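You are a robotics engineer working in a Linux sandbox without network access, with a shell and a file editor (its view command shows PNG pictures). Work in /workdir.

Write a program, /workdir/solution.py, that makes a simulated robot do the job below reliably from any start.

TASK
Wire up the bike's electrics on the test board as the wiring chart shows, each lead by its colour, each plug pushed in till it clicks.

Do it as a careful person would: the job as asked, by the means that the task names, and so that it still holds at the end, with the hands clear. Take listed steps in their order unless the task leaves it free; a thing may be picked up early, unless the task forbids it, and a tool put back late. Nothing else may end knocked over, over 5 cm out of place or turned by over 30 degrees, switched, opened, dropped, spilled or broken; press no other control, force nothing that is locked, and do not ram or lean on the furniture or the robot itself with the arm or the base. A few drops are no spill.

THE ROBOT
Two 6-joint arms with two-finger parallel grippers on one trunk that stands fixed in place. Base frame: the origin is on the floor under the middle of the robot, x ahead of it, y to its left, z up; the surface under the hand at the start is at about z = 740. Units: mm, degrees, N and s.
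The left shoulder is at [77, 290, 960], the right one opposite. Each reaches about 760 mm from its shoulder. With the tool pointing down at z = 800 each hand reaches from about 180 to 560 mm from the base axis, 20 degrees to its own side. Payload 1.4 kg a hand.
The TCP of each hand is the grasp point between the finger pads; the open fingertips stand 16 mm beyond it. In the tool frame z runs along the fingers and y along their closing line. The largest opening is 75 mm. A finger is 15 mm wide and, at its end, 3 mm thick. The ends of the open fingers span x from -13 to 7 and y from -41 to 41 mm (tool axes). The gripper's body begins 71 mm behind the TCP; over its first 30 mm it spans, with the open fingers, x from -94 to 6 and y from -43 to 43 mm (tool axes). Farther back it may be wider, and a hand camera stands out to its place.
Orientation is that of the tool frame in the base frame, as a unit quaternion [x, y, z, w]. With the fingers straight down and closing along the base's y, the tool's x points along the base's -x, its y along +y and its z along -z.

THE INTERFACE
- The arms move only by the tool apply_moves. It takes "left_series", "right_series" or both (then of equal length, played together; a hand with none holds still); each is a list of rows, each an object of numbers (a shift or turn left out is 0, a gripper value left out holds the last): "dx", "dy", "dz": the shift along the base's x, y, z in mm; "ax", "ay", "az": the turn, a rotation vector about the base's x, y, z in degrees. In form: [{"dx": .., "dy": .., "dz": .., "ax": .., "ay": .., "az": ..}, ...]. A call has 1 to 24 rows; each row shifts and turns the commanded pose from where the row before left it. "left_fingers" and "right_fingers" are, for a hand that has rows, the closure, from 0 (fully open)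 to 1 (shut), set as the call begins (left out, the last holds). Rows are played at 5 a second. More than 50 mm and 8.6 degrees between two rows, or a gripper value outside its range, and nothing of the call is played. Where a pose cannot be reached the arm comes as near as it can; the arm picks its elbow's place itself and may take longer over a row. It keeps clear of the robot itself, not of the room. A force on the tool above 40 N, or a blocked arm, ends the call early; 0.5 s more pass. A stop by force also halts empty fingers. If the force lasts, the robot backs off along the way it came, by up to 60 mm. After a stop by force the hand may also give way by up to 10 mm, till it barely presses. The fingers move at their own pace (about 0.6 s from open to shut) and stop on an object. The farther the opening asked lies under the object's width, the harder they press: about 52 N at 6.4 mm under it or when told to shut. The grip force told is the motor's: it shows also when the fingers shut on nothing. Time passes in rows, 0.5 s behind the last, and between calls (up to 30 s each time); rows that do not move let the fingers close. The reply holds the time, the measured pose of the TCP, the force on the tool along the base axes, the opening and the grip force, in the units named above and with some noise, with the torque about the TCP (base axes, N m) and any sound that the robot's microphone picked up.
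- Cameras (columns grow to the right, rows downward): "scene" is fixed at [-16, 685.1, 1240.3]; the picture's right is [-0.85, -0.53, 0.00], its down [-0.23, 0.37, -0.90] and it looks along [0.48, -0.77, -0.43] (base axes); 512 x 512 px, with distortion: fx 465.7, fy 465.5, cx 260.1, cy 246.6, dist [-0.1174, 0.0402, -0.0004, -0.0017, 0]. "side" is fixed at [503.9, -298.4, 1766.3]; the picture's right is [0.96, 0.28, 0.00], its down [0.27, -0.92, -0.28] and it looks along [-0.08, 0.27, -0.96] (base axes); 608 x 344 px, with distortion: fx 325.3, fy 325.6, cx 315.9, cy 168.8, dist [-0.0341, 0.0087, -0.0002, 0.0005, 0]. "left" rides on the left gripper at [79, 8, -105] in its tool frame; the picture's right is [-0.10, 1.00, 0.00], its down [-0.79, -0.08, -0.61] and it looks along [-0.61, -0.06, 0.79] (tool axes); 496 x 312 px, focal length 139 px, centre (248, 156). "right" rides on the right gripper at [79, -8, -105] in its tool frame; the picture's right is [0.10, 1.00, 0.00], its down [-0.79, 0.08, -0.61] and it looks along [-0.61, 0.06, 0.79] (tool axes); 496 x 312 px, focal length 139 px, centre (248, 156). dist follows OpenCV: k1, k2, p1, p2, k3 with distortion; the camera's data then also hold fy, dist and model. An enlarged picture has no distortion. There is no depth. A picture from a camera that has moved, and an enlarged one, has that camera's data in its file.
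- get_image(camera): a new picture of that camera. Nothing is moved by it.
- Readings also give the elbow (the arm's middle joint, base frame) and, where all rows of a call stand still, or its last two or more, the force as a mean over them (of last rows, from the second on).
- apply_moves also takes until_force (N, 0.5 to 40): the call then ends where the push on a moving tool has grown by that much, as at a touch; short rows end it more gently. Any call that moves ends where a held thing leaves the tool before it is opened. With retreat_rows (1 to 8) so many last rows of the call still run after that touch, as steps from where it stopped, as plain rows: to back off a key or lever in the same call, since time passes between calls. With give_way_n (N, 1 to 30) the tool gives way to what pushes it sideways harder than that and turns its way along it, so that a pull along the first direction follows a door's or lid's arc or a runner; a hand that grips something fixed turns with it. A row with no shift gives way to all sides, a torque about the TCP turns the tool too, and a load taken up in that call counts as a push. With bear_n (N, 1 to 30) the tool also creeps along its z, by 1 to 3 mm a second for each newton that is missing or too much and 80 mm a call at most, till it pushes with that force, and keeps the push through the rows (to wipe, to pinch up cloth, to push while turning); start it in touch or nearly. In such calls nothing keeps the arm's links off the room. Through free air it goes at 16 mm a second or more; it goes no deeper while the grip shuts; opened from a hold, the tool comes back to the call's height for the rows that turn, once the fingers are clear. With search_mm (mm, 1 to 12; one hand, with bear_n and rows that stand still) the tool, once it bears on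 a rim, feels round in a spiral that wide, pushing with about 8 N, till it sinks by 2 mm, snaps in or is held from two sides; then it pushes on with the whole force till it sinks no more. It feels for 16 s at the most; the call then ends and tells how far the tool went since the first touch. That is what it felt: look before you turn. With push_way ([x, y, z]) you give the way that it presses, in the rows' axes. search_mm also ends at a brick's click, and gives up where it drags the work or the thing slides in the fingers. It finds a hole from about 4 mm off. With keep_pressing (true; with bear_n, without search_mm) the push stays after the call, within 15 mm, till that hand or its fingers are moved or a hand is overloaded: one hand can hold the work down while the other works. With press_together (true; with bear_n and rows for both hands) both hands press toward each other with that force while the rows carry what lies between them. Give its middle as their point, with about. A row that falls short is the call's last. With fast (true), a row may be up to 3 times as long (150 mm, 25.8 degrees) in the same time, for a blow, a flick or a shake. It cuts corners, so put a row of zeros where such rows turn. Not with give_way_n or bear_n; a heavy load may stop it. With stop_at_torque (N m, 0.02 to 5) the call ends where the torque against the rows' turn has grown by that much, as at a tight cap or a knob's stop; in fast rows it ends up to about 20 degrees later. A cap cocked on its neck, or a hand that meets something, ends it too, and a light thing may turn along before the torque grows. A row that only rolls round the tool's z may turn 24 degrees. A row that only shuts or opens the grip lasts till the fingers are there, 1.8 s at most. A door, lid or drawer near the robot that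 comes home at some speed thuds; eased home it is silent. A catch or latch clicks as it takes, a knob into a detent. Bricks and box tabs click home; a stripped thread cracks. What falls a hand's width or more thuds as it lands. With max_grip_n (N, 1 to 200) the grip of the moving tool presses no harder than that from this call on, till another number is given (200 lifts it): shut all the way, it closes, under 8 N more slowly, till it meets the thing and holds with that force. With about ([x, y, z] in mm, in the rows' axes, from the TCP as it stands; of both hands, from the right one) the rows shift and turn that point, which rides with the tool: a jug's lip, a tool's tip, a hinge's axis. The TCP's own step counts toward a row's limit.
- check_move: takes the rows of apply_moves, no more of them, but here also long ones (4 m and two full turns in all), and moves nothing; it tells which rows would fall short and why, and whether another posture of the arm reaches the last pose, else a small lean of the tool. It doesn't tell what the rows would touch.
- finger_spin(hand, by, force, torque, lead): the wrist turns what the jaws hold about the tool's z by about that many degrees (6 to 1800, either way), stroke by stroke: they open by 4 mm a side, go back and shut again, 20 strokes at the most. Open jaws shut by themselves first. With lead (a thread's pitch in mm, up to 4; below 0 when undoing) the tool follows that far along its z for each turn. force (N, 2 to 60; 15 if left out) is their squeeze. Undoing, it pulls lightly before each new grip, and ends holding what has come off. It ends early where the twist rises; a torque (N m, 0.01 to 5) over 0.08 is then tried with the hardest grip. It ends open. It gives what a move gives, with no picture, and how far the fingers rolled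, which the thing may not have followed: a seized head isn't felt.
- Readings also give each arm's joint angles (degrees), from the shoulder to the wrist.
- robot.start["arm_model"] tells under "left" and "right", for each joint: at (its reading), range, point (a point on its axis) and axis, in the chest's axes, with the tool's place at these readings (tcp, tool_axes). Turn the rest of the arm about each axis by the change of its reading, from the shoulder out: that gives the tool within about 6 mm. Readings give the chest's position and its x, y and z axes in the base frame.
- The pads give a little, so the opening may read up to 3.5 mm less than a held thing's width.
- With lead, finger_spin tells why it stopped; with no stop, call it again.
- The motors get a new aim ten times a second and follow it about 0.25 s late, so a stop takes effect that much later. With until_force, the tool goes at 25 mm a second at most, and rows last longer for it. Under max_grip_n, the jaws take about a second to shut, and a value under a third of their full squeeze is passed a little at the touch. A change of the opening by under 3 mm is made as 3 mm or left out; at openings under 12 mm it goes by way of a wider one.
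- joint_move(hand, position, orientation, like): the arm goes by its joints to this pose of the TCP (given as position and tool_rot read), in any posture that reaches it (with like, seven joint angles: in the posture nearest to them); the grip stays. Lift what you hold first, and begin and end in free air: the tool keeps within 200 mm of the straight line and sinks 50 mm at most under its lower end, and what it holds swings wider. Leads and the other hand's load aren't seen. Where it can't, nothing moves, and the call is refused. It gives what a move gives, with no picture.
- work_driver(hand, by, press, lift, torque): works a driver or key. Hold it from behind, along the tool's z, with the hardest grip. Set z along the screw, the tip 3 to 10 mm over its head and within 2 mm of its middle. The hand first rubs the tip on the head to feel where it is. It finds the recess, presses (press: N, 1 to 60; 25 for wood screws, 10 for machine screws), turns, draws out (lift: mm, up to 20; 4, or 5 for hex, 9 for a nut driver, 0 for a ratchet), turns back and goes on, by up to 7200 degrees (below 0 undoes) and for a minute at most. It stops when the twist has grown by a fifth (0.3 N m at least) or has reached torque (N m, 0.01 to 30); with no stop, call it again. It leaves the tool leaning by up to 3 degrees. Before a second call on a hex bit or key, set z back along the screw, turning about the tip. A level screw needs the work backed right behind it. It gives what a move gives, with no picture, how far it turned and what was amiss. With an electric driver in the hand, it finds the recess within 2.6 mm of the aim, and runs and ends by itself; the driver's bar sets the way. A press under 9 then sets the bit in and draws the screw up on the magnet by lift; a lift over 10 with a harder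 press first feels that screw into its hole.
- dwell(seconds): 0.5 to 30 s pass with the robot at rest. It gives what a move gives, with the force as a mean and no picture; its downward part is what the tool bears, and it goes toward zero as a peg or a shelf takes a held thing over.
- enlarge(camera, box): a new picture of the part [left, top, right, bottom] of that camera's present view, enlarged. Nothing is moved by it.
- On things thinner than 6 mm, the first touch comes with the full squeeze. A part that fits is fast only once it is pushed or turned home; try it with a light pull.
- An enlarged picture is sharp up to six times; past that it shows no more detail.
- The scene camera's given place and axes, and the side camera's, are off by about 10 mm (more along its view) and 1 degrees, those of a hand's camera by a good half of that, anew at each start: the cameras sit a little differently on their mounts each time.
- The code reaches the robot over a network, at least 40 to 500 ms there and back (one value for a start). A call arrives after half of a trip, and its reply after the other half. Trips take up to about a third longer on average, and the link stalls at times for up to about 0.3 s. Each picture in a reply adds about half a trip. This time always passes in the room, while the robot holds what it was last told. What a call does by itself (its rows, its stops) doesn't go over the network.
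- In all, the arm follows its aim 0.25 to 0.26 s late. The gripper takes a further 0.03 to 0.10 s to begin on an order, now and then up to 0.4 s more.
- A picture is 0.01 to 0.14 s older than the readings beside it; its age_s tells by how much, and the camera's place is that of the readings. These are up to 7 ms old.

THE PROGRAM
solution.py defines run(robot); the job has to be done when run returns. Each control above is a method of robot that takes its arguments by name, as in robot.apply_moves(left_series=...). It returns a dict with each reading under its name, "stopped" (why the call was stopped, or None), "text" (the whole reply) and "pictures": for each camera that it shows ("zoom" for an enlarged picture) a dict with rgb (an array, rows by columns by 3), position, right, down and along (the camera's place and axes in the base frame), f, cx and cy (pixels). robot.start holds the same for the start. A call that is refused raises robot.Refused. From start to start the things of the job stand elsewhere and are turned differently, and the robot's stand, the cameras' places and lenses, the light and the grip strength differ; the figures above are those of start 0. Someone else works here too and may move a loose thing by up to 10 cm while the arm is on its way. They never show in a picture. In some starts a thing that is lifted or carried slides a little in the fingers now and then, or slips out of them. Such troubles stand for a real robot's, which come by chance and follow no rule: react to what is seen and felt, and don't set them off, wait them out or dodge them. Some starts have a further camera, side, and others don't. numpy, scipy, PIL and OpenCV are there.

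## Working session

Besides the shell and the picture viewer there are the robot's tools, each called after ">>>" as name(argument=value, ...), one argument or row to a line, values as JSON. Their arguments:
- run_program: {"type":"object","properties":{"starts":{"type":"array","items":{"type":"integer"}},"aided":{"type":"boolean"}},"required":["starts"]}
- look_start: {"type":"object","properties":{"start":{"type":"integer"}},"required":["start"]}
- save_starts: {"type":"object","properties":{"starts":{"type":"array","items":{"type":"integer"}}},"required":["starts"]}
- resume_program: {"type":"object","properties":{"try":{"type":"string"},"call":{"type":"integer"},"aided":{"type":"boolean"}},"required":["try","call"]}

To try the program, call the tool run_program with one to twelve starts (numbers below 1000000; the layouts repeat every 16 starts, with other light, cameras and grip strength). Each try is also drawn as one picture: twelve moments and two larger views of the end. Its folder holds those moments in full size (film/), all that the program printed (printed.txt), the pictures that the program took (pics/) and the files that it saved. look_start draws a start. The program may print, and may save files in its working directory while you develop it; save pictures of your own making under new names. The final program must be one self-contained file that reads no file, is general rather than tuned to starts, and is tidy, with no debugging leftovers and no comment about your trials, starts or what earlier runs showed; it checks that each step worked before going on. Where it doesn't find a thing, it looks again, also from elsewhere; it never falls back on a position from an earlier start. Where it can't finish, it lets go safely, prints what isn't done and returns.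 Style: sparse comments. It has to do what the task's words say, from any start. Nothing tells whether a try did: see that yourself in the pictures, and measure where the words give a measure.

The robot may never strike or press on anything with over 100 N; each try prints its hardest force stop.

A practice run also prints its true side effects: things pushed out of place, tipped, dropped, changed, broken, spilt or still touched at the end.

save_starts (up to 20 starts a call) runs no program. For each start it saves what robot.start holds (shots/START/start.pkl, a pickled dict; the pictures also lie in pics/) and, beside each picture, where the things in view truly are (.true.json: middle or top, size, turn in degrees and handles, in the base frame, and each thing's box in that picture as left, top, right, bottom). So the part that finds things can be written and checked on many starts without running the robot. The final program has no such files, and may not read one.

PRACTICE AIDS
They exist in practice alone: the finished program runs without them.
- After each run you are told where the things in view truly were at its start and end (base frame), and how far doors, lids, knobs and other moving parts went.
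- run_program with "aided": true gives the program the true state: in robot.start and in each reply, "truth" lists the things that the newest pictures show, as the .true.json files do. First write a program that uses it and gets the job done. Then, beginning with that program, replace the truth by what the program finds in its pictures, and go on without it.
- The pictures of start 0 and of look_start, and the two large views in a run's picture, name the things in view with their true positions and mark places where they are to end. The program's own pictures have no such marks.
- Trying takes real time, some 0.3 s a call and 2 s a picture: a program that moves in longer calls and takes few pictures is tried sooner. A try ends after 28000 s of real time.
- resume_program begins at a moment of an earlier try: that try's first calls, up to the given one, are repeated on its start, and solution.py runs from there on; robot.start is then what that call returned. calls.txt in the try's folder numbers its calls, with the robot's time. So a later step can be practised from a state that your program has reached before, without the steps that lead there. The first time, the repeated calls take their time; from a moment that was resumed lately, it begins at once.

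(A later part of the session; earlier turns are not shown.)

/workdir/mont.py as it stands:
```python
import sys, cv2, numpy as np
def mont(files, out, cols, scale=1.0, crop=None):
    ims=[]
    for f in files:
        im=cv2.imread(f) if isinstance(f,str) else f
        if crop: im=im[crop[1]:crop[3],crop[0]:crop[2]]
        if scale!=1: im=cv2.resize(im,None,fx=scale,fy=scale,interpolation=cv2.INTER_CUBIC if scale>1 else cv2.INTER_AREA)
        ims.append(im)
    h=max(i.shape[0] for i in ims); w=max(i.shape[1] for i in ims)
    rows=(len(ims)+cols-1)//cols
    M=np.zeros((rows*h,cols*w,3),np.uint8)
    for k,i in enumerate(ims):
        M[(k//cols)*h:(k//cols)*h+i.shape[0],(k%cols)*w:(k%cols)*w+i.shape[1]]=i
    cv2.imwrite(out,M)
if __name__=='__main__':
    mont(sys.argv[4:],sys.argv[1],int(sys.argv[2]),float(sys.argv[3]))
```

View /workdir/v/a.png

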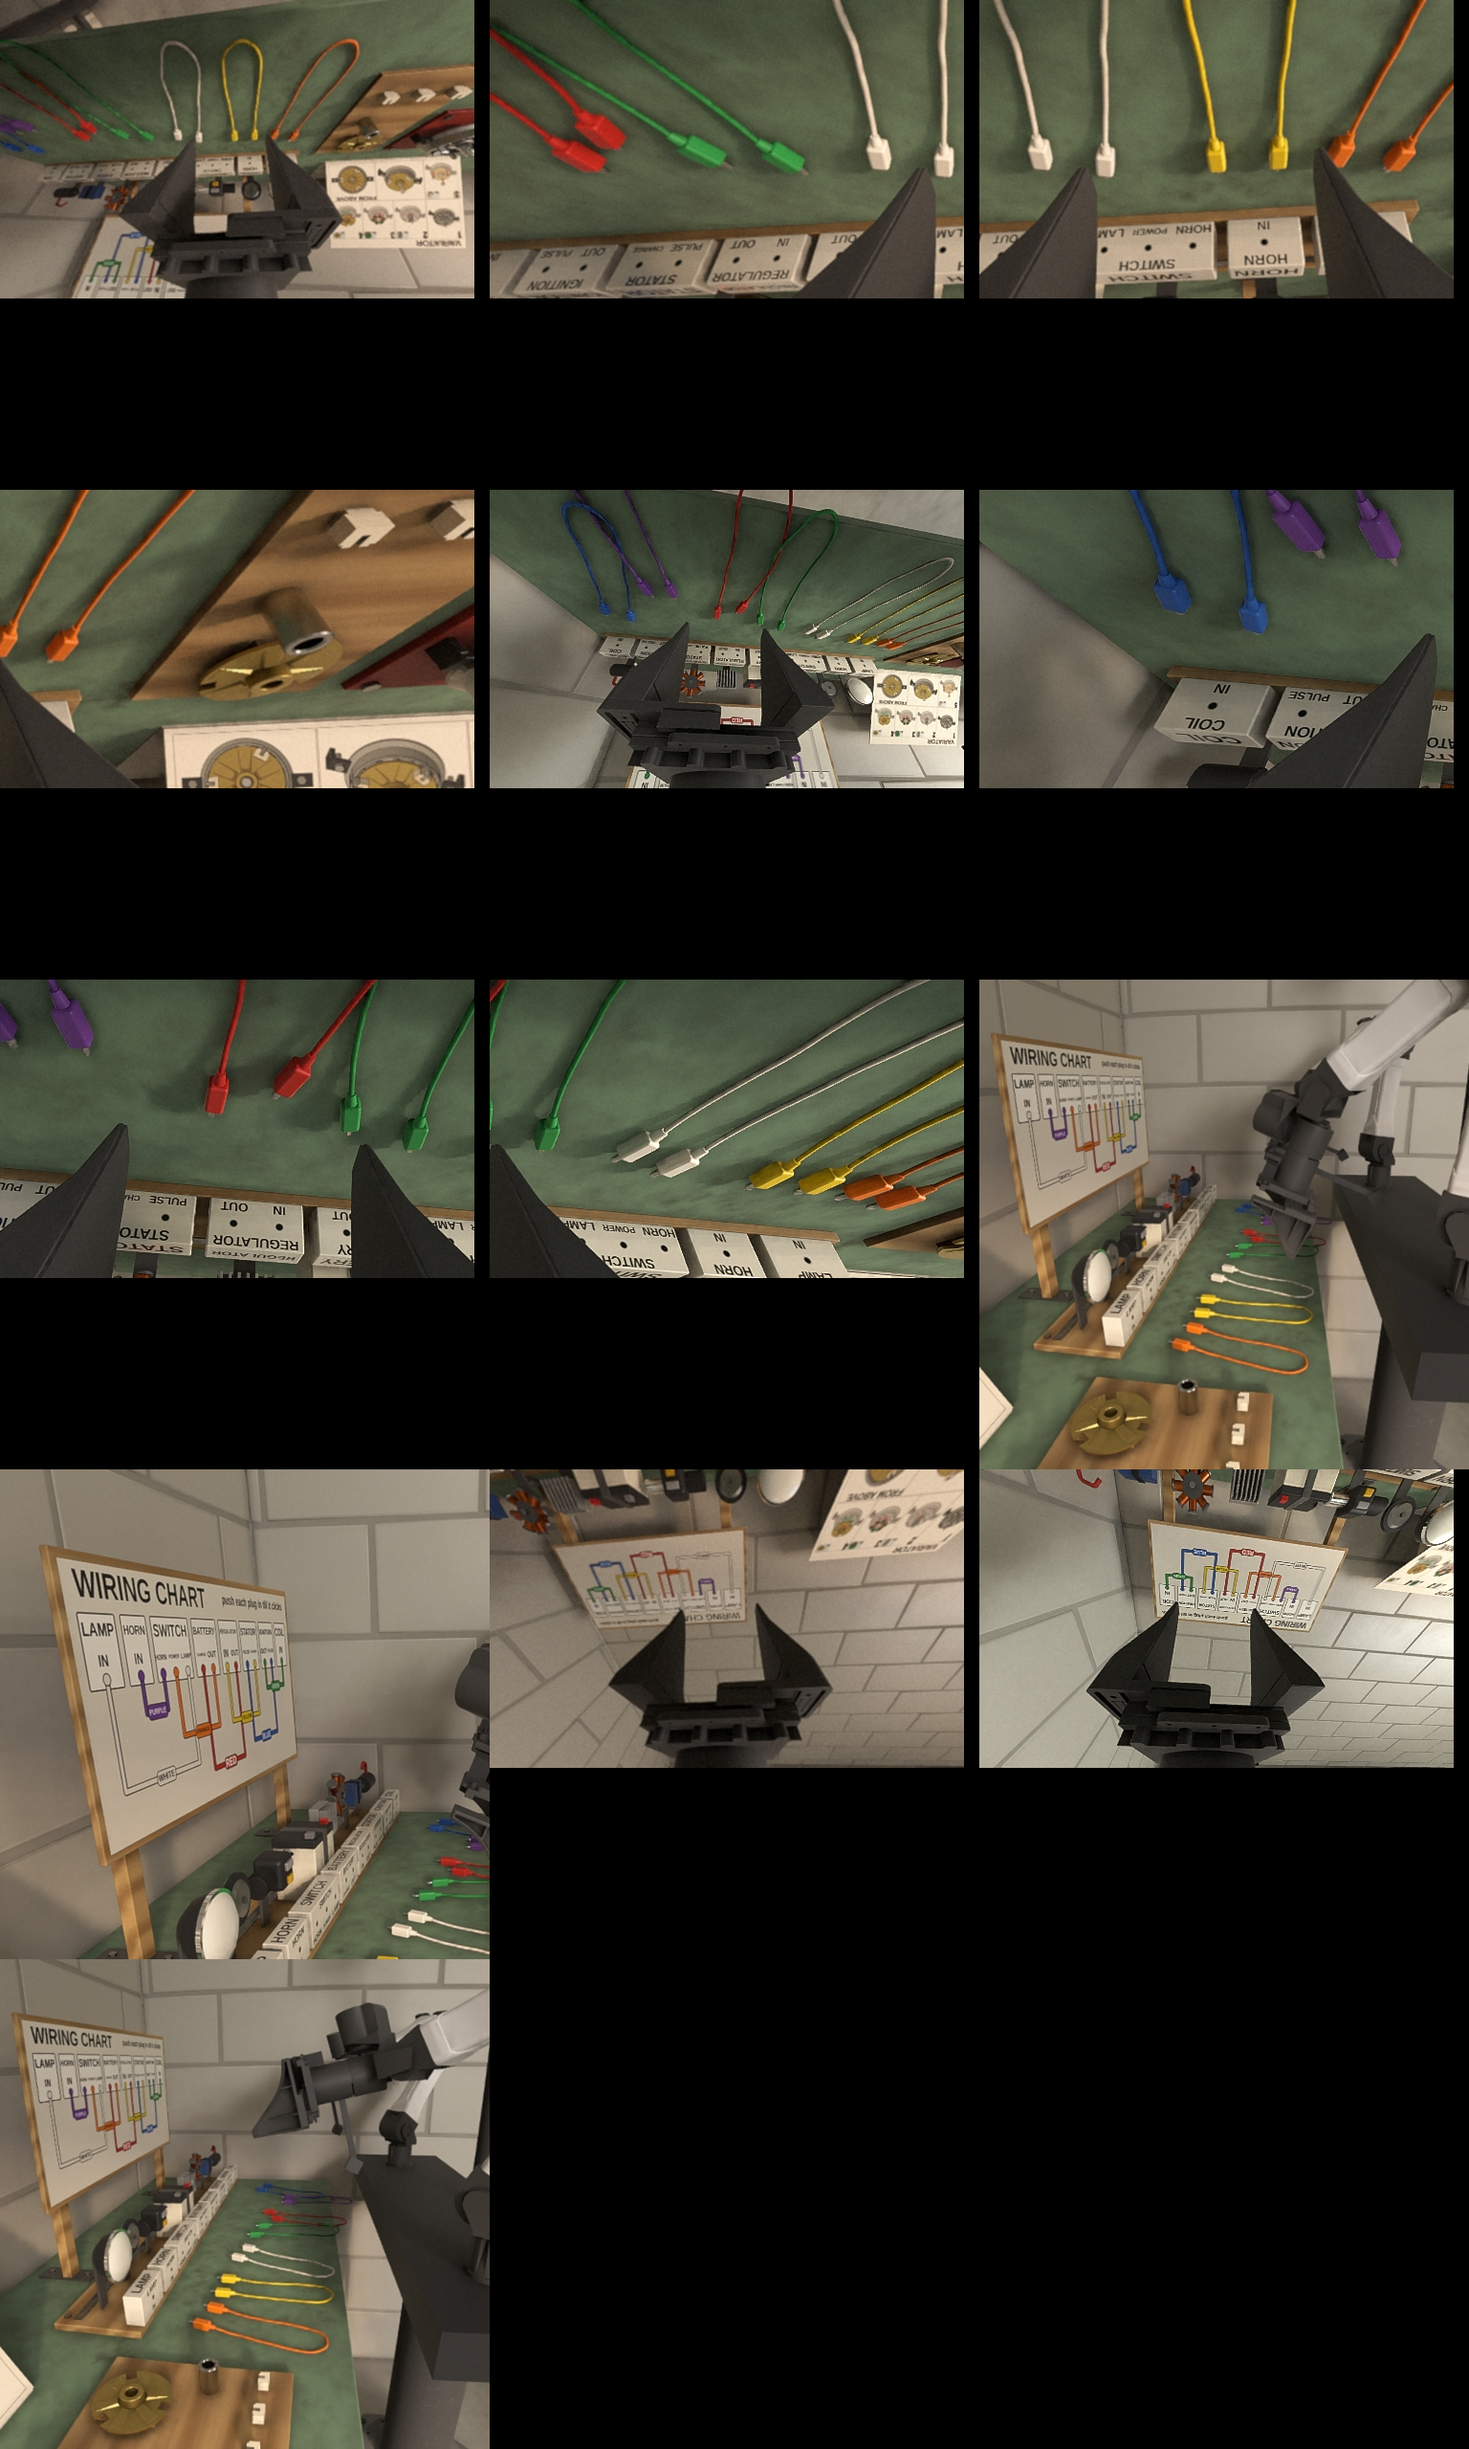

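```bash
cd /workdir; cat runs/003_start1/calls.txt | tr '\n' ';'; cat > kin.py <<'E'
import numpy as np
from scipy.spatial.transform import Rotation as Rot
def rotv(v):
    v=np.asarray(v,float); a=np.linalg.norm(v)
    if a<1e-12: return np.eye(3)
    k=v/a; K=np.array([[0,-k[2],k[1]],[k[2],0,-k[0]],[-k[1],k[0],0]])
    return np.eye(3)+np.sin(a)*K+(1-np.cos(a))*K@K
def logr(M): return Rot.from_matrix(M).as_rotvec()
def tool(yaw,tilt,roll=0):
    return rotv([0,0,np.radians(yaw)])@rotv([np.radians(roll),0,0])@rotv([0,-np.radians(tilt),0])@np.diag([-1.,1,-1])
class Kin:
    def __init__(s,start,h):
        m=start['arm_model'][h]; k=[0,1,3,4,5,6]; s.k=k
        o=np.array(start['chest position'])
        s.at=np.radians(np.array(m['at'])[k]); s.rng=np.radians(np.array(m['range'])[k])
        s.pt=np.array(m['point'])[k]+o; s.ax=np.array(m['axis'])[k]; s.ax/=np.linalg.norm(s.ax,axis=1)[:,None]
        s.p0=np.array(m['tcp'])+o; s.R0=Rot.from_matrix(np.array(m['tool_axes']).T).as_matrix()
    def fk(s,q,jac=False):
        R=np.eye(3);t=np.zeros(3);A=[];P=[]
        for a,p,d in zip(s.ax,s.pt,q-s.at):
            A.append(R@a);P.append(R@p+t)
            Q=rotv(a*d); t=t+R@(p-Q@p); R=R@Q
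        p=R@s.p0+t
        if not jac: return p,R@s.R0
        A=np.array(A);P=np.array(P)
        return p,R@s.R0,np.r_[np.cross(A,p-P).T,A.T],P
    def ik(s,p,R,q=None):
        q=np.radians([20,25,100,50,90,0]) if q is None else q.copy()
        W=np.r_[1,1,1,200,200,200]
        for i in range(60):
            pp,RR,J,_=s.fk(q,True)
            e=np.r_[p-pp,logr(R@RR.T)]*W; J=J*W[:,None]
            if np.linalg.norm(e)<.3: break
            d=J.T@np.linalg.solve(J@J.T+100*np.eye(6),e)
            q=np.clip(q+d*min(1,.4/np.abs(d).max()),s.rng[:,0],s.rng[:,1])
        return q,np.linalg.norm(e)
E
python3 - <<'E'
import pickle,json,numpy as np
from kin import *
np.set_printoptions(precision=1,suppress=True,linewidth=200)
d=pickle.load(open('shots/0/start.pkl','rb'))
K=Kin(d,'left')
print(K.fk(np.radians([37.1,-26.5,145.6,-10.3,125.6,10.8]))[0],[381.0, 170.2, 1019.9])
for z,tilt,roll,yaw in [(755,0,0,0),(755,20,0,0),(755,30,0,0),(775,30,0,0),(775,40,0,0),(775,30,-25,0),(755,30,0,-40)]:
    print('z',z,'tilt',tilt,'roll',roll,'yaw',yaw)
    for x in (250,350,400,450,500,550):
        ok=[y for y in range(-400,500,20) if (lambda r:r[1]<1 and np.degrees(r[0][2])>22)(K.ik(np.array([x,y,z]),tool(yaw,tilt,roll)))]
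        print('   ',x,(min(ok),max(ok),len(ok)) if ok else None,end='')
    print()
for s in range(16):
    T={}
    for c in('scene','side','left','right'):
        for t in json.load(open(f'shots/{s}/pics/000_{c}.true.json'))['things']:
            if 'plug' in t['name']: T[(t['name'][0],*map(int,t['centre'][:2]))]=int(t['yaw']+90)
    print(s,' '.join(f'{k[0]}{k[1]},{k[2]}/{v}' for k,v in sorted(T.items(),key=lambda kv:-kv[0][2])))
E
```

```text
1 1.7 s apply_moves;2 2.1 s get_image;3 2.6 s enlarge;4 3.2 s enlarge;5 3.7 s enlarge;6 4.3 s get_image;7 4.8 s enlarge;8 5.4 s enlarge;9 5.9 s enlarge;10 6.5 s get_image;11 7.0 s enlarge;12 9.5 s apply_moves;13 9.9 s get_image;14 10.4 s get_image;15 11.0 s get_image;[ 380.8  170.1 1019.7] [381.0, 170.2, 1019.9]
z 755 tilt 0 roll 0 yaw 0
    250 (-180, 480, 34)    350 (-100, 480, 30)    400 (-60, 480, 28)    450 (0, 480, 25)    500 (80, 480, 21)    550 None
z 755 tilt 20 roll 0 yaw 0
    250 (-200, 480, 35)    350 (-160, 480, 33)    400 (-140, 480, 32)    450 (-100, 480, 30)    500 (-40, 480, 27)    550 (20, 480, 24)
z 755 tilt 30 roll 0 yaw 0
    250 (-220, 480, 36)    350 (-180, 480, 34)    400 (-160, 480, 33)    450 (-140, 480, 32)    500 (-100, 480, 30)    550 (-40, 480, 27)
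z 775 tilt 30 roll 0 yaw 0
    250 (-220, 480, 36)    350 (-180, 480, 34)    400 (-160, 480, 33)    450 (-120, 480, 31)    500 (-80, 480, 29)    550 (-40, 480, 27)
z 775 tilt 40 roll 0 yaw 0
    250 (-220, 480, 29)    350 (-200, 480, 35)    400 (-180, 480, 34)    450 (-160, 480, 33)    500 (-120, 480, 31)    550 (-80, 480, 29)
z 775 tilt 30 roll -25 yaw 0
    250 (-320, 480, 41)    350 (-280, 480, 39)    400 (-260, 480, 38)    450 (-220, 480, 36)    500 (-180, 480, 34)    550 (-140, 480, 32)
z 755 tilt 30 roll 0 yaw -40
    250 (-260, 480, 38)    350 (-220, 480, 36)    400 (-200, 480, 35)    450 (-160, 480, 33)    500 (-120, 480, 31)    550 (-60, 480, 28)
0 o389,295/3 o384,278/19 y378,189/-14 y364,143/-19 w452,122/-13 w441,75/-13 r359,-145/-2 r374,-199/0 p393,-244/-38 p363,-283/-30
1 o460,296/-13 o449,249/-13 y447,201/-1 y446,153/-1 w443,66/-18 w428,20/-18 r381,-159/-21 r406,-205/-5 p360,-289/12 p362,-333/15
2 o430,407/2 o432,359/2 y437,279/14 y449,232/14 w419,113/4 w423,65/4 r448,-53/-14 r431,-97/-20 p387,-187/-7 p382,-235/-7
3 o483,342/4 o481,293/6 y425,220/-20 y423,178/-25 w447,116/-14 w435,70/-14 r440,-131/-13 r430,-178/-13 p368,-244/33 p395,-284/33
4 o377,221/-6 o372,173/-6 y393,128/-13 y382,81/-13 w402,15/9 w409,-32/9 r429,-217/-13 r418,-263/-13 p368,-340/-1 p367,-388/-1
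5 o497,385/-18 o482,339/-18 y448,258/-3 y446,210/-3 w449,155/-20 w432,110/-20 r364,-45/-20 r348,-90/-20 p498,-206/-35 p470,-245/-35
6 o459,305/-25 o439,261/-25 y467,139/-6 y462,92/-6 w472,44/27 w494,1/27 r478,-150/2 r479,-198/2 p414,-214/7 p420,-262/7
7 o443,303/-28 o420,261/-28 y473,187/-3 y470,139/-3 w477,48/-3 w465,9/-5 r411,-152/-27 r389,-195/-27 p352,-263/21 p369,-308/21
8 o395,400/-6 o390,352/-7 y404,282/9 y412,235/9 w422,151/-17 w409,105/-17 r361,-90/19 r386,-137/15 p403,-220/-34 p374,-259/-31
9 o476,317/-8 o469,270/-8 y450,174/17 y454,129/14 w450,80/2 w454,40/-1 r500,-174/-6 r495,-222/-6 p489,-304/-10 p481,-352/-10
10 o409,388/-11 o401,340/-11 y434,274/-26 y413,231/-26 w451,173/-1 w450,125/-2 r389,-80/4 r392,-128/4 p344,-222/16 p358,-268/16
11 o500,282/-25 o479,238/-25 y504,148/0 y504,100/0 w498,23/-9 w491,-25/-9 r494,-205/0 r493,-253/0 p339,-324/37 p364,-363/35
12 o421,292/18 o436,246/18 y432,136/8 y441,86/9 w468,45/-31 w452,-2/-27 r470,-213/-16 r457,-259/-16 p386,-283/20 p402,-329/20
13 o453,298/11 o463,251/11 y451,120/16 y457,80/15 w451,33/-7 w452,-9/-4 r394,-104/-3 r384,-149/5 p388,-267/-29 p365,-309/-29
14 o462,257/17 o476,211/17 y471,152/-1 y469,102/-2 w429,66/-19 w410,24/-26 r406,-160/-19 r390,-205/-19 p426,-330/19 p438,-377/15
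15 o437,351/-25 o417,307/-25 y408,216/17 y422,170/17 w431,100/2 w433,52/2 r382,-126/-20 r366,-171/-20 p412,-272/-3 p409,-320/-3
```

```bash
cd /workdir; cat kin.py > solution.py; cat >> solution.py <<'E'
import pickle
def run(robot):
    s=robot.start; log=[('start',None,s)]
    cmd={h:(np.array(s[h+'_position']),Rot.from_quat(s[h+'_tool_rot']).as_matrix()) for h in('left','right')}
    def goto(tg,still=1):
        n=1;D={}
        for h,(p,q) in tg.items():
            d=np.array(p)-cmd[h][0]; rv=np.degrees(logr(q@cmd[h][1].T))
            n=max(n,int(np.ceil(np.linalg.norm(d)/35)),int(np.ceil(np.linalg.norm(rv)/7))); D[h]=np.r_[d,rv]; cmd[h]=(np.array(p,float),q)
        r=robot.apply_moves(**{h+'_series':[dict(zip(('dx','dy','dz','ax','ay','az'),map(float,v/n)))]*n+[{}]*still for h,v in D.items()})
        log.append(('move',dict(cmd),r)); return r
    def shot(h):
        log.append(('img',h,robot.get_image(camera=h)))
        log.append(('zoom',h,robot.enlarge(camera=h,box=[149,70,347,194])))
    P=[(330,250,860,0,20),(390,300,810,-15,25),(400,230,800,0,25),(400,150,800,20,30),(400,70,800,0,25),(400,0,800,0,25),(400,-60,810,-20,30),(330,0,860,0,10),(300,100,800,-30,20),(300,250,800,30,10),(380,150,900,0,0),(380,150,900,0,40)]
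    goto({'left':([330,250,1000],tool(0,10)),'right':([280,-380,1000],tool(0,10))})
    for x,y,z,yaw,tilt in P:
        goto({'left':([x,y,z],tool(yaw,tilt))}); shot('left')
    goto({'left':([280,380,1000],tool(0,10))})
    for x,y,z,yaw,tilt in P:
        goto({'right':([x,-y-30,z],tool(-yaw,tilt))}); shot('right')
    goto({'right':([350,-200,850],tool(0,25))})
    for d in [(1,0,0)]*4+[(-1,0,0)]*4+[(0,1,0)]*4+[(0,-1,0)]*4+[(0,0,1)]*4+[(0,0,-1)]*4:
        goto({'right':(cmd['right'][0]+d,cmd['right'][1])})
    pickle.dump(log,open('log.pkl','wb'))
E
```

```text
(no output)
```

>>> run_program(
  starts=[0,5],
)

```text
start 0: the program ran to its end; ended at 74 s after 99 calls; force stops 0; side effects: none; picture: runs/004_start0/film.png
truly, at the start (base frame, mm): white lead middle [337.0, 112.0, 742.0]; white plug middle [452.0, 122.0, 746.0], turned -103.0 degrees; white plug middle [441.0, 75.0, 746.0], turned -103.0 degrees; purple lead middle [289.0, -199.0, 742.0]; purple plug middle [393.0, -244.0, 746.0], turned -128.0 degrees; purple plug middle [363.0, -283.0, 746.0], turned -120.0 degrees; orange lead middle [279.0, 268.0, 743.0]; orange plug middle [389.0, 295.0, 746.0], turned -87.0 degrees; orange plug middle [384.0, 278.0, 746.0], turned -71.0 degrees; red lead middle [257.0, -178.0, 744.0]; red plug middle [359.0, -145.0, 746.0], turned -92.0 degrees; red plug middle [374.0, -199.0, 747.0], turned -90.0 degrees; yellow lead middle [266.0, 199.0, 742.0]; yellow plug middle [378.0, 189.0, 746.0], turned -104.0 degrees; yellow plug middle [364.0, 143.0, 746.0], turned -109.0 degrees; blue lead middle [333.0, -325.0, 742.0]
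truly, at the end (base frame, mm): white lead middle [337.0, 112.0, 742.0]; white plug middle [452.0, 122.0, 746.0], turned -103.0 degrees; white plug middle [441.0, 75.0, 746.0], turned -103.0 degrees; purple lead middle [289.0, -199.0, 742.0]; purple plug middle [393.0, -244.0, 746.0], turned -128.0 degrees; purple plug middle [363.0, -283.0, 746.0], turned -120.0 degrees; orange lead middle [279.0, 268.0, 743.0]; orange plug middle [389.0, 295.0, 746.0], turned -87.0 degrees; orange plug middle [384.0, 278.0, 746.0], turned -71.0 degrees; red lead middle [257.0, -178.0, 744.0]; red plug middle [359.0, -145.0, 746.0], turned -92.0 degrees; red plug middle [374.0, -199.0, 747.0], turned -90.0 degrees; yellow lead middle [266.0, 199.0, 742.0]; yellow plug middle [378.0, 189.0, 746.0], turned -104.0 degrees; yellow plug middle [364.0, 143.0, 746.0], turned -109.0 degrees; blue lead middle [333.0, -325.0, 742.0]

start 5: the program ran to its end; ended at 93 s after 99 calls; force stops 0; side effects: none; picture: runs/004_start5/film.png
truly, at the start (base frame, mm): white lead middle [336.0, 169.0, 742.0]; white plug middle [449.0, 155.0, 746.0], turned -110.0 degrees; white plug middle [432.0, 110.0, 746.0], turned -110.0 degrees; purple lead middle [395.0, -161.0, 742.0]; purple plug middle [498.0, -206.0, 746.0], turned -125.0 degrees; purple plug middle [470.0, -245.0, 746.0], turned -125.0 degrees; orange lead middle [384.0, 396.0, 742.0]; orange plug middle [497.0, 385.0, 746.0], turned -108.0 degrees; orange plug middle [482.0, 339.0, 746.0], turned -108.0 degrees; red lead middle [252.0, -29.0, 741.0]; red plug middle [364.0, -45.0, 746.0], turned -110.0 degrees; red plug middle [348.0, -90.0, 746.0], turned -110.0 degrees; yellow lead middle [336.0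, 240.0, 742.0]; yellow plug middle [448.0, 258.0, 746.0], turned -93.0 degrees; yellow plug middle [446.0, 210.0, 746.0], turned -93.0 degrees; blue lead middle [349.0, -338.0, 742.0]
truly, at the end (base frame, mm): white lead middle [336.0, 169.0, 742.0]; white plug middle [449.0, 155.0, 746.0], turned -110.0 degrees; white plug middle [432.0, 110.0, 746.0], turned -110.0 degrees; purple lead middle [395.0, -161.0, 742.0]; purple plug middle [498.0, -206.0, 746.0], turned -125.0 degrees; purple plug middle [470.0, -245.0, 746.0], turned -125.0 degrees; orange lead middle [384.0, 396.0, 742.0]; orange plug middle [497.0, 385.0, 746.0], turned -108.0 degrees; orange plug middle [482.0, 339.0, 746.0], turned -108.0 degrees; red lead middle [252.0, -29.0, 741.0]; red plug middle [364.0, -45.0, 746.0], turned -110.0 degrees; red plug middle [348.0, -90.0, 746.0], turned -110.0 degrees; yellow lead middle [336.0, 240.0, 742.0]; yellow plug middle [448.0, 258.0, 746.0], turned -93.0 degrees; yellow plug middle [446.0, 210.0, 746.0], turned -93.0 degrees; blue lead middle [349.0, -338.0, 742.0]
```

```bash
cd /workdir; ls runs/004_start0; python3 - <<'E'
import pickle,numpy as np
from kin import *
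np.set_printoptions(precision=1,suppress=True,linewidth=200)
L=pickle.load(open('runs/004_start0/log.pkl','rb'))
for k,c,r in L[1:]:
    if k=='move':
        h='right' if c['left'][0][2]>990 else 'left'
        print(h,c[h][0],np.array(r[h+'_position'])-c[h][0],np.degrees(logr(Rot.from_quat(r[h+'_tool_rot']).as_matrix()@c[h][1].T)),r[h+'_force'],r['stopped'])
E
```

```text
calls.txt
film
film.png
log.pkl
pics
printed.txt
solution.py
right [ 280. -380. 1000.] [-0.5  0.9  0.6] [-0.4  0.   0.1] [1.1, 0.7, 1.4] None
left [330. 250. 860.] [1.3 0.3 3. ] [-0.2 -0.2  0.1] [0.5, -0.2, 1.4] None
left [390. 300. 810.] [-2.2  0.2  1.6] [ 0.1  0.3 -0.1] [-2.4, -1.0, 1.1] None
left [400. 230. 800.] [-1.1  1.   0.7] [-0.2  0.  -0.5] [-2.0, 1.1, -0.7] None
left [400. 150. 800.] [-1.7  1.1  1.7] [-0.4 -0.4 -0.5] [-2.6, 0.8, -0.2] None
left [400.  70. 800.] [-0.8  1.   0.4] [-0.3 -0.7  0.6] [-2.7, 1.6, 0.4] None
left [400.   0. 800.] [-1.8  0.2  0.5] [-0.3 -0.1 -0.2] [-5.2, 6.7, 0.7] None
left [400. -60. 810.] [-1.4  1.9  1. ] [0.2 0.3 0.7] [-1.5, 1.4, 0.3] None
left [330.   0. 860.] [ 0.8 -0.6 -1.4] [ 0.1 -0.4 -0.2] [1.8, -1.7, 0.2] None
left [300. 100. 800.] [0.1 0.  0.5] [0.7 0.3 0.1] [2.0, -2.0, -0.7] None
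left [300. 250. 800.] [-0.3 -0.8 -0.3] [-0.   0.  -0.3] [1.4, -0.3, -0.4] None
left [380. 150. 900.] [ 0.3  1.2 -0.4] [0.2 0.  0.5] [-3.4, 1.7, -0.5] None
left [380. 150. 900.] [ 0.4  1.3 -0.2] [-0.2  0.3  0.2] [2.2, -1.1, 0.9] None
right [ 280. -380. 1000.] [-0.8  0.5  0.4] [-0.3  0.1 -0. ] [0.5, 0.1, 1.6] None
right [ 330. -280.  860.] [2.4 0.7 1.6] [ 0.2 -0.4  0. ] [1.5, -1.2, 1.5] None
right [ 390. -330.  810.] [-0.6  0.9  1.5] [-0.3 -0.1 -0.1] [-5.2, 1.8, -2.9] None
right [ 400. -260.  800.] [-0.5  0.3 -0.1] [-0.1 -0.1  0.1] [-1.6, -0.2, 0.3] None
right [ 400. -180.  800.] [ 0.6 -0.8  0.3] [-0.1  0.   0.2] [-2.9, -1.5, 2.2] None
right [ 400. -100.  800.] [ 1.2 -1.4  2.1] [ 0.1 -0.7 -0.6] [-1.8, -2.0, 1.6] None
right [400. -30. 800.] [-0.7  0.  -0.1] [ 0.1 -0.2  0. ] [-1.9, -4.5, 1.6] None
right [400.  30. 810.] [ 0.6 -1.2  1.2] [-0.2 -0.4 -0.5] [-0.6, -1.9, 1.1] None
right [330. -30. 860.] [ 0.1 -0.2 -1.9] [-0.2  0.   0.2] [2.3, 3.1, -0.4] None
right [ 300. -130.  800.] [-0.3  0.3 -2. ] [-0.4 -0.   0.1] [1.0, 2.7, 0.8] None
right [ 300. -280.  800.] [-0.8  0.3 -1.3] [-0.2 -0.3  0.3] [-1.5, 0.3, 0.2] None
right [ 380. -180.  900.] [-0.3 -2.4 -0.6] [-0.2 -0.3 -0.3] [-3.4, -1.4, -1.4] None
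right [ 380. -180.  900.] [-0.2  0.4 -0.8] [ 0.   0.4 -0.1] [2.4, 0.7, 0.8] None
right [ 350. -200.  850.] [-1.6  0.6  1.1] [ 0.  -0.3 -0.1] [-2.3, -0.3, 0.3] None
right [ 351. -200.  850.] [-1.7 -0.6 -0.2] [-0.1 -0.1 -0.2] [-1.6, 0.0, 0.5] None
right [ 352. -200.  850.] [-1.5 -0.6  0.7] [-0.1 -0.2 -0.2] [-1.3, -0.6, 0.2] None
right [ 353. -200.  850.] [-1.3 -0.8  0.6] [ 0.  -0.2 -0.2] [-2.6, 0.2, -0.5] None
right [ 354. -200.  850.] [-0.9  0.   0.9] [ 0.  -0.3 -0.2] [-2.0, -0.4, -0.2] None
right [ 353. -200.  850.] [ 0.1 -0.1  0.8] [ 0.  -0.3 -0.2] [0.4, -0.1, -0.4] None
right [ 352. -200.  850.] [0.8 0.2 0.8] [ 0.  -0.3 -0.2] [0.8, 0.0, 1.1] None
right [ 351. -200.  850.] [ 0.  -0.5 -0.1] [-0.1  0.  -0.1] [1.2, 1.0, 0.2] None
right [ 350. -200.  850.] [-0.1 -0.4 -0.9] [-0.2  0.  -0.2] [0.8, 1.1, 0.0] None
right [ 350. -199.  850.] [-0.1 -0.7 -0.8] [-0.2  0.  -0. ] [0.5, -0.1, -0.2] None
right [ 350. -198.  850.] [-0.2 -1.  -0.7] [-0.1  0.  -0. ] [0.5, -0.8, -1.2] None
right [ 350. -197.  850.] [-0.8 -0.9 -0.9] [0. 0. 0.] [0.2, -0.9, -0.3] None
right [ 350. -196.  850.] [-0.8 -1.7 -0.9] [0. 0. 0.] [0.3, -0.6, 0.1] None
right [ 350. -197.  850.] [-0.6 -1.  -1. ] [0. 0. 0.] [0.3, -1.0, 0.0] None
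right [ 350. -198.  850.] [-0.6 -0.9 -0.6] [ 0.   0.  -0.1] [0.3, 0.2, 0.2] None
right [ 350. -199.  850.] [-0.5 -0.2 -0.6] [-0.1  0.  -0.1] [-0.3, 0.9, 1.1] None
right [ 350. -200.  850.] [-0.6 -0.4 -1.2] [-0.1  0.  -0.1] [1.2, 1.7, 0.7] None
right [ 350. -200.  851.] [-0.3 -0.5 -1.4] [-0.1 -0.1 -0.1] [0.1, 1.0, -1.4] None
right [ 350. -200.  852.] [-0.7 -0.5 -2.1] [-0.1 -0.1 -0.1] [0.6, 0.5, 0.0] None
right [ 350. -200.  853.] [-1.4 -0.5 -2.6] [-0.1  0.  -0.1] [0.9, 0.2, -0.9] None
right [ 350. -200.  854.] [-1.7 -0.6 -1.9] [-0.1  0.  -0.1] [0.1, -0.1, -0.4] None
right [ 350. -200.  853.] [-1.7 -0.6 -1. ] [-0.1  0.  -0.1] [0.0, 0.9, -1.4] None
right [ 350. -200.  852.] [-1.2 -0.5  0. ] [-0.1  0.  -0.1] [-1.0, 0.2, 0.2] None
right [ 350. -200.  851.] [-0.3 -0.1  1.1] [ 0.  -0.2 -0.1] [0.2, 0.1, 0.0] None
right [ 350. -200.  850.] [0.1 0.1 1.9] [ 0.  -0.3 -0.2] [-0.2, 0.7, 0.6] None
```

```bash
cd /workdir; python3 - <<'E'
import pickle,numpy as np,cv2
from mont import mont
L=pickle.load(open('runs/004_start0/log.pkl','rb'))
Z=[r['pictures']['zoom'] for k,c,r in L if k=='zoom']
print({k:v for k,v in Z[0].items() if k!='rgb'})
mont([np.ascontiguousarray(Z[i]['rgb'][::-1,::-1,::-1]) for i in (1,2,3,4,5,6,13,14,16)],'v/a.png',3)
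E
```

```text
{'position': array([221.1, 258.3, 934.5]), 'right': array([0.0898, 0.9956, 0.0279]), 'down': array([ 0.5261, -0.0711,  0.8475]), 'along': array([ 0.8457, -0.0614, -0.5301]), 'f': 347.7, 'cx': 248.0, 'cy': 216.1, 'age_s': 0.037}
```

View /workdir/v/a.png

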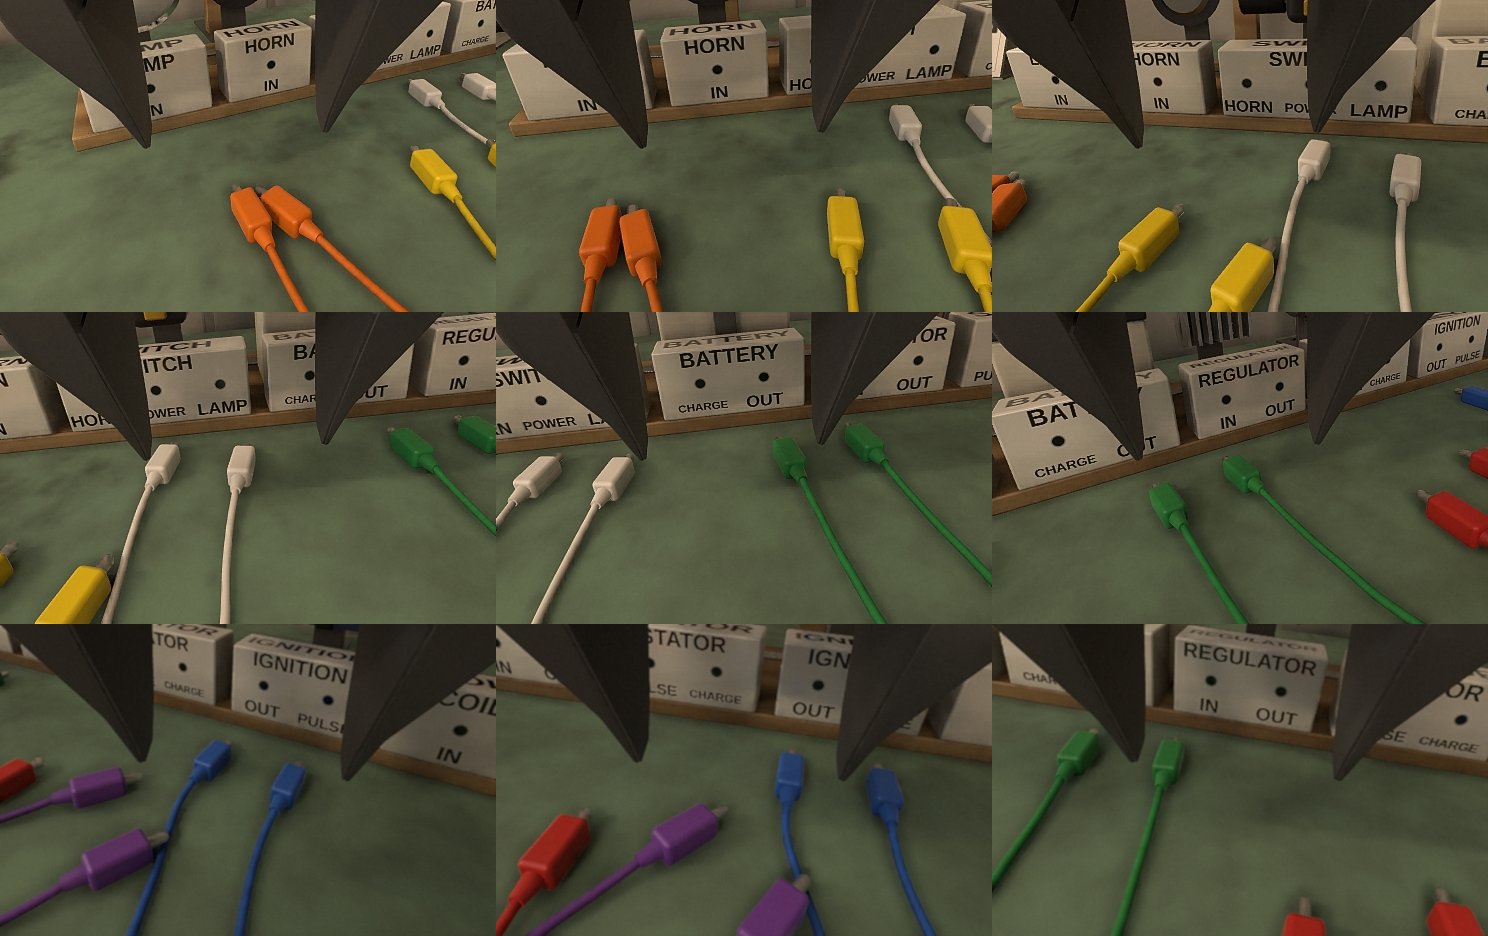

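```bash
cd /workdir; cat > sfm.py <<'E'
import pickle,numpy as np,cv2,sys
from kin import *
from scipy.optimize import least_squares
from scipy.sparse import lil_matrix
np.set_printoptions(precision=2,suppress=True,linewidth=200)
run=sys.argv[1]
L=pickle.load(open(run+'/log.pkl','rb'))
V=[]
for k,h,r in L:
    if k=='img': V.append(dict(h=h,r=r,pics=[r['pictures'][h]]))
    if k=='zoom': V[-1]['pics'].append(r['pictures']['zoom'])
sift=cv2.SIFT_create(contrastThreshold=0.015)
for h in('left','right'):
    for j in(0,1):
        S=np.array([v['pics'][j]['rgb'] for v in V if v['h']==h]).astype(np.float32)
        m=(np.percentile(S.max(-1),90,axis=0)<75)
        m=cv2.dilate(cv2.morphologyEx(m.astype(np.uint8),cv2.MORPH_CLOSE,np.ones((9,9))),np.ones((11,11)))
        for v in V:
            if v['h']!=h: continue
            p=v['pics'][j]; g=cv2.cvtColor(p['rgb'],cv2.COLOR_RGB2GRAY)
            kp,de=sift.detectAndCompute(g,(1-m)*255)
            uv=np.array([k.pt for k in kp])-0.25
            xy=(uv+0.5-[p['cx'],p['cy']])/p['f']
            v.setdefault('xy',[]).append(xy); v.setdefault('de',[]).append(de); v.setdefault('f',[]).append(np.full(len(xy),p['f']))
for v in V:
    for k in('xy','de','f'): v[k]=np.concatenate(v[k])
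    d=v['de']; v['de']=np.sqrt(d/d.sum(1,keepdims=True))
    p=v['pics'][0]; v['R']=Rot.from_matrix(np.c_[p['right'],p['down'],p['along']]).as_matrix(); v['p']=np.array(p['position'])
    v['R0']=v['R'];v['p0']=v['p']
def tri(ps,ds):
    A=sum(np.eye(3)-np.outer(d,d) for d in ds); b=sum((np.eye(3)-np.outer(d,d))@p for p,d in zip(ps,ds))
    return np.linalg.solve(A+1e-9*np.eye(3),b)
def rays(v):
    d=np.c_[v['xy'],np.ones(len(v['xy']))]@v['R'].T; return d/np.linalg.norm(d,axis=1)[:,None]
for it,tol in enumerate((0.10,0.02,0.008)):
    M=[]
    for i,a in enumerate(V):
        for j in range(i):
            b=V[j]; t=a['p']-b['p']; B=np.linalg.norm(t)
            if B<25 or B>330: continue
            ra,rb=rays(a),rays(b); n=np.cross(t/B,ra); n/=np.linalg.norm(n,axis=1)[:,None]
            D=np.sqrt(np.maximum(2-2*a['de']@b['de'].T,0))+ (np.abs(n@rb.T)>tol)*1.0
            o=np.argsort(D,1)[:,:3]; r=np.arange(len(D))
            sec=np.where(np.linalg.norm(b['xy'][o[:,0]]-b['xy'][o[:,1]],axis=1)<.01,D[r,o[:,2]],D[r,o[:,1]])
            ok=(D[r,o[:,0]]<.75*sec)&(D[r,o[:,0]]<.33)&(D.argmin(0)[o[:,0]]==r)
            for k in np.nonzero(ok)[0]:
                m=o[k,0]; X=tri([a['p'],b['p']],[ra[k],rb[m]])
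                if X[2]>700 and X[0]<1000 and (X-a['p'])@ra[k]>90 and (X-b['p'])@rb[m]>90 and ra[k]@rb[m]<.995: M.append((i,k,j,m))
    M=np.array(M)
    I,J=M[:,0],M[:,2]
    xa=np.array([np.r_[V[i]['xy'][k],1] for i,k in M[:,:2]]); xb=np.array([np.r_[V[i]['xy'][k],1] for i,k in M[:,2:]])
    w=np.array([1/np.hypot(1/V[i]['f'][k],1/V[j]['f'][m]) for i,k,j,m in M])
    xa/=np.linalg.norm(xa,axis=1)[:,None]; xb/=np.linalg.norm(xb,axis=1)[:,None]
    R0=np.array([v['R0'] for v in V]);p0=np.array([v['p0'] for v in V])
    def res(x):
        x=x.reshape(-1,6); R=Rot.from_rotvec(x[:,3:]/100).as_matrix()@R0; p=p0+x[:,:3]
        ra=np.einsum('nij,nj->ni',R[I],xa); rb=np.einsum('nij,nj->ni',R[J],xb); t=p[I]-p[J]
        na=np.cross(t,ra); nb=np.cross(t,rb)
        e=(na*rb).sum(1)/np.sqrt(.5*((na**2).sum(1)+(nb**2).sum(1)))
        return np.r_[e*w,x[:,:3].ravel()/40,x[:,3:].ravel()/40]
    x=np.zeros(6*len(V)) if it==0 else x
    for fs in ((8,2,.7) if it==0 else (.5,)):
        x=least_squares(res,x,loss='cauchy',f_scale=fs,max_nfev=40).x
    e=res(x)[:len(M)]; print(len(M),np.median(np.abs(e)),(np.abs(e)<1).mean())
    for v,y in zip(V,x.reshape(-1,6)): v['R']=rotv(y[3:]/100)@v['R0']; v['p']=v['p0']+y[:3]
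for n,(v,y) in enumerate(zip(V,x.reshape(-1,6))):
    print(v['h'],v['p0'],y[:3],np.degrees(y[3:]/100),((I==n)|(J==n))[np.abs(e)<1].sum())
for v in V:
    for k in('de',): del v[k]
pickle.dump(V,open(run+'/V.pkl','wb'))
E
time python3 sfm.py runs/004_start0
```

```text
3841 0.13571891817555393 0.8776360322832596
4393 0.11807671560061615 0.9394491236057364
4430 0.10727332509030837 0.989841986455982
left [221.1 258.3 934.4] [-0.35  1.48  1.03] [ 0.5  -0.89 -2.82] 491
left [278.6 337.9 873.8] [ 1.63 -1.41  1.7 ] [ 0.07 -0.71 -2.9 ] 266
left [283.3 240.2 862.3] [-1.33 -1.21  2.31] [ 0.56 -0.85 -2.78] 561
left [281.6 118.2 852.5] [-4.54 -1.96  0.89] [ 1.3  -1.1  -2.74] 319
left [283.1  78.  860.9] [-6.97  1.95  1.98] [ 1.35 -1.39 -2.62] 537
left [282.6   8.6 861.8] [-8.9   3.63  1.65] [ 1.48 -1.63 -2.65] 464
left [287.6 -11.2 863.2] [-10.57   6.88   1.56] [ 1.64 -1.45 -2.42] 211
left [234.4   7.3 947.9] [-9.47  4.72  1.03] [ 1.51 -1.85 -3.19] 498
left [209.2 160.7 873.5] [-3.04  8.89  2.37] [ 1.05 -1.52 -2.88] 125
left [212.9 208.4 889.3] [ 2.67 -2.21  2.45] [ 0.79 -0.94 -3.14] 113
left [ 301.3  158.1 1004.6] [-1.73 -0.57  5.31] [ 0.82 -1.17 -3.03] 268
left [252.9 158.8 930. ] [-6.82  3.   -2.39] [ 1.18 -1.06 -2.53] 647
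right [ 220.8 -287.7  932.4] [-0.91  3.93 -1.23] [-2.45  1.9   1.12] 370
right [ 278.9 -366.7  873.3] [-3.64 10.01 -0.75] [-2.09  1.01  0.88] 191
right [ 283.  -268.4  860.8] [-0.21  0.45  1.7 ] [-2.94  1.99  0.96] 284
right [ 283.5 -147.2  851.6] [ 1.98 -8.08  0.28] [-4.25  2.46  0.91] 216
right [ 283.8 -108.8  862.3] [ 7.47 -7.33 -1.73] [-4.76  1.14  0.87] 483
right [282.9 -38.6 861. ] [11.96 -9.61 -2.29] [-5.21  1.03  0.96] 540
right [288.4 -19.1 861.9] [15.67 -7.88 -2.63] [-5.64  0.13  0.7 ] 344
right [233.3 -38.5 947.6] [11.07 -4.04 -5.78] [-4.49  0.81  1.57] 615
right [ 207.6 -191.8  869.8] [ 9.15  3.38 -1.61] [-4.31  0.35  1.31] 185
right [ 210.8 -239.5  887.7] [-1.49 -0.03 -1.59] [-1.5   2.39  1.97] 85
right [ 299.5 -190.5 1003.9] [ 3.17 -1.15 -2.56] [-2.09  1.54  1.57] 302
right [ 251.5 -187.9  929.5] [ 2.18 -3.12 -1.84] [-4.9   1.71  0.35] 655
real	0m30.732s
user	0m57.516s
sys	0m0.553s
```

```bash
cd /workdir; python3 sfm.py runs/004_start5 > /dev/null; cat > errm.py <<'E'
import pickle,numpy as np,sys
from kin import *
from scipy.optimize import least_squares
np.set_printoptions(precision=2,suppress=True,linewidth=200)
for run in sys.argv[1:]:
    V=pickle.load(open(run+'/V.pkl','rb')); st=pickle.load(open(run+'/log.pkl','rb'))[0][2]
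    K={h:Kin(st,h) for h in('left','right')}
    for v in V:
        h=v['h'];r=v['r']; v['q']=np.radians(np.array(r[h+'_joint angles'])[K[h].k])
        v['tp']=np.array(r[h+'_position']); v['tR']=Rot.from_quat(r[h+'_tool_rot']).as_matrix()
        _,_,J,P=K[h].fk(v['q'],True); v['J']=J
        pts=[(P[2],1.0),(P[3],.8),(v['tp']-100*v['tR'][:,2],1.0)]
        v['g']=np.array([sum(m*np.cross(X-P[i],[0,0,-9.81e-3])@J[3:,i] for k,(X,m) in enumerate(pts) if i<=(1,2,5)[k]) for i in range(6)])
    for useg in(0,1):
        def res(x,show=False):
            out=[]
            for v in V:
                y=x[7:25] if v['h']=='left' else x[25:]
                d=v['J']@np.radians(y[:6]+useg*y[12:]*v['g']); R=rotv(d[3:])@v['tR']; p=v['tp']+d[:3]
                cp=p+R@(v['tR'].T@(v['p0']-v['tp'])+y[6:9]); cR=R@rotv(np.radians(y[9:12]))@v['tR'].T@v['R0']
                G=rotv(np.radians(x[3:6])); c=np.array([280,0,880])
                out.append(np.r_[G@(v['p']-c)*(1+x[6]/100)+c+x[:3]-cp,3*np.degrees(logr(G@v['R']@cR.T))])
            if show: return np.array(out)
            pr=np.r_[[1]*6,[6]*3,[.6]*3,[1]*6]
            return np.r_[np.ravel(out),x[7:25]/pr*.3,x[25:]/pr*.3]
        x=least_squares(res,np.zeros(43)).x
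        e=res(x,True); print(run,useg,'rms',e.std(0)/[1,1,1,3,3,3],'\n gauge',x[:7],'\n',x[7:25],'\n',x[25:])
    pickle.dump(x,open(run+'/gauge.pkl','wb'))
E
python3 errm.py runs/004_start0 runs/004_start5
```

```text
Traceback (most recent call last):
  File "/workdir/errm.py", line 9, in <module>
    h=v['h'];r=v['r']; v['q']=np.radians(np.array(r[h+'_joint angles'])[K[h].k])
                                                  ~^^^^^^^^^^^^^^^^^^^
KeyError: 'left_joint angles'
```

```bash
cd /workdir; python3 - <<'E'
import pickle,numpy as np
from kin import *
np.set_printoptions(precision=4,suppress=True,linewidth=200)
for run in('runs/004_start0','runs/004_start5'):
    L=pickle.load(open(run+'/log.pkl','rb')); V=pickle.load(open(run+'/V.pkl','rb')); n=0
    M={'left':[],'right':[]}
    for k,h,r in L:
        if k=='move': last=r
        if k=='img':
            if n==0: print(r.keys())
            V[n]['r']=last; v=V[n]; n+=1
            R=Rot.from_quat(last[h+'_tool_rot']).as_matrix()
            M[h].append(np.r_[R.T@(v['p0']-last[h+'_position']),(R.T@v['R0']).T.ravel()])
    for h in M: print(h,np.median(M[h],0),np.std(M[h],0)[:4])
    pickle.dump(V,open(run+'/V.pkl','wb'))
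E
python3 errm.py runs/004_start0 runs/004_start5
```

```text
dict_keys(['stopped', 'text', 'taken', 'pictures'])
left [  78.7283    7.8085 -104.7952   -0.0966    0.9953    0.0005   -0.7863   -0.0761   -0.6132   -0.6103   -0.0598    0.7899] [0.1433 0.1642 0.195  0.0004]
right [  79.5838   -8.389  -105.0874    0.0983    0.9952    0.0005   -0.7864    0.0778   -0.6129   -0.6098    0.0598    0.7902] [0.218  0.3172 0.2059 0.0007]
dict_keys(['stopped', 'text', 'taken', 'pictures'])
left [  78.8813    7.4552 -105.0324   -0.098     0.9952    0.0007   -0.7866   -0.0769   -0.6126   -0.6097   -0.0607    0.7904] [0.1425 0.2655 0.1729 0.0011]
right [  79.6753   -7.7338 -104.9806    0.0978    0.9952   -0.       -0.7863    0.0769   -0.6132   -0.6102    0.0599    0.79  ] [0.1969 0.1793 0.2105 0.001 ]
runs/004_start0 0 rms [0.64 0.64 0.48 0.1  0.14 0.16] 
 gauge [-7.85 -8.58  1.03  0.49  2.16  1.35  1.3 ] 
 [  1.16   0.81   0.22   0.82   0.56  -0.34   5.06  -5.02 -11.38  -0.01  -0.38   0.2    0.     0.    -0.     0.     0.     0.  ] 
 [ -0.94   0.75   0.79   2.54  -0.33  -2.63 -10.07  -0.9    2.44   0.71  -0.14  -1.29   0.     0.     0.     0.     0.     0.  ]
runs/004_start0 1 rms [0.61 0.58 0.48 0.11 0.12 0.16] 
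 gauge [-8.16 -8.61 -0.17  0.46  2.11  1.38  1.23] 
 [ 1.16  0.66  0.45  0.77  0.46 -0.29  5.95 -5.07 -9.97 -0.08 -0.37  0.22 -0.    0.01 -0.06  0.48  0.79 -0.01] 
 [-0.88  0.64  0.53  2.56 -0.26 -2.57 -9.86 -0.95  3.73  0.7  -0.22 -1.3  -0.    0.01  0.08  0.38 -0.61  0.11]
runs/004_start5 0 rms [5.64 3.51 7.27 0.41 1.77 0.36] 
 gauge [-15.37  -4.49  31.16  -0.49   3.44  -1.04  -2.93] 
 [  0.72   0.06  -0.83   4.46  -1.4    3.23  -8.34  -3.61 -22.61  -0.     0.57  -1.76  -0.     0.    -0.    -0.     0.    -0.  ] 
 [  0.02  -1.28   2.49   0.16   1.16   0.91  -1.52   5.82 -34.55   0.18   1.19   1.79   0.     0.     0.     0.     0.     0.  ]
runs/004_start5 1 rms [5.01 3.22 5.42 0.35 2.07 0.31] 
 gauge [-14.41  -3.25  27.46  -0.23   2.52  -0.07  -3.43] 
 [  0.32  -2.86   1.37   4.55  -0.61   3.94  -6.88  -5.35 -16.93   0.06   0.16  -1.45  -0.     0.26  -0.34   0.19  -2.48   0.04] 
 [  0.49   1.7   -5.98  -1.73   1.53  -2.58  -9.33  13.43 -37.04  -0.39   0.15   4.88   0.    -0.33   2.69  -6.13  -6.4    1.93]
```

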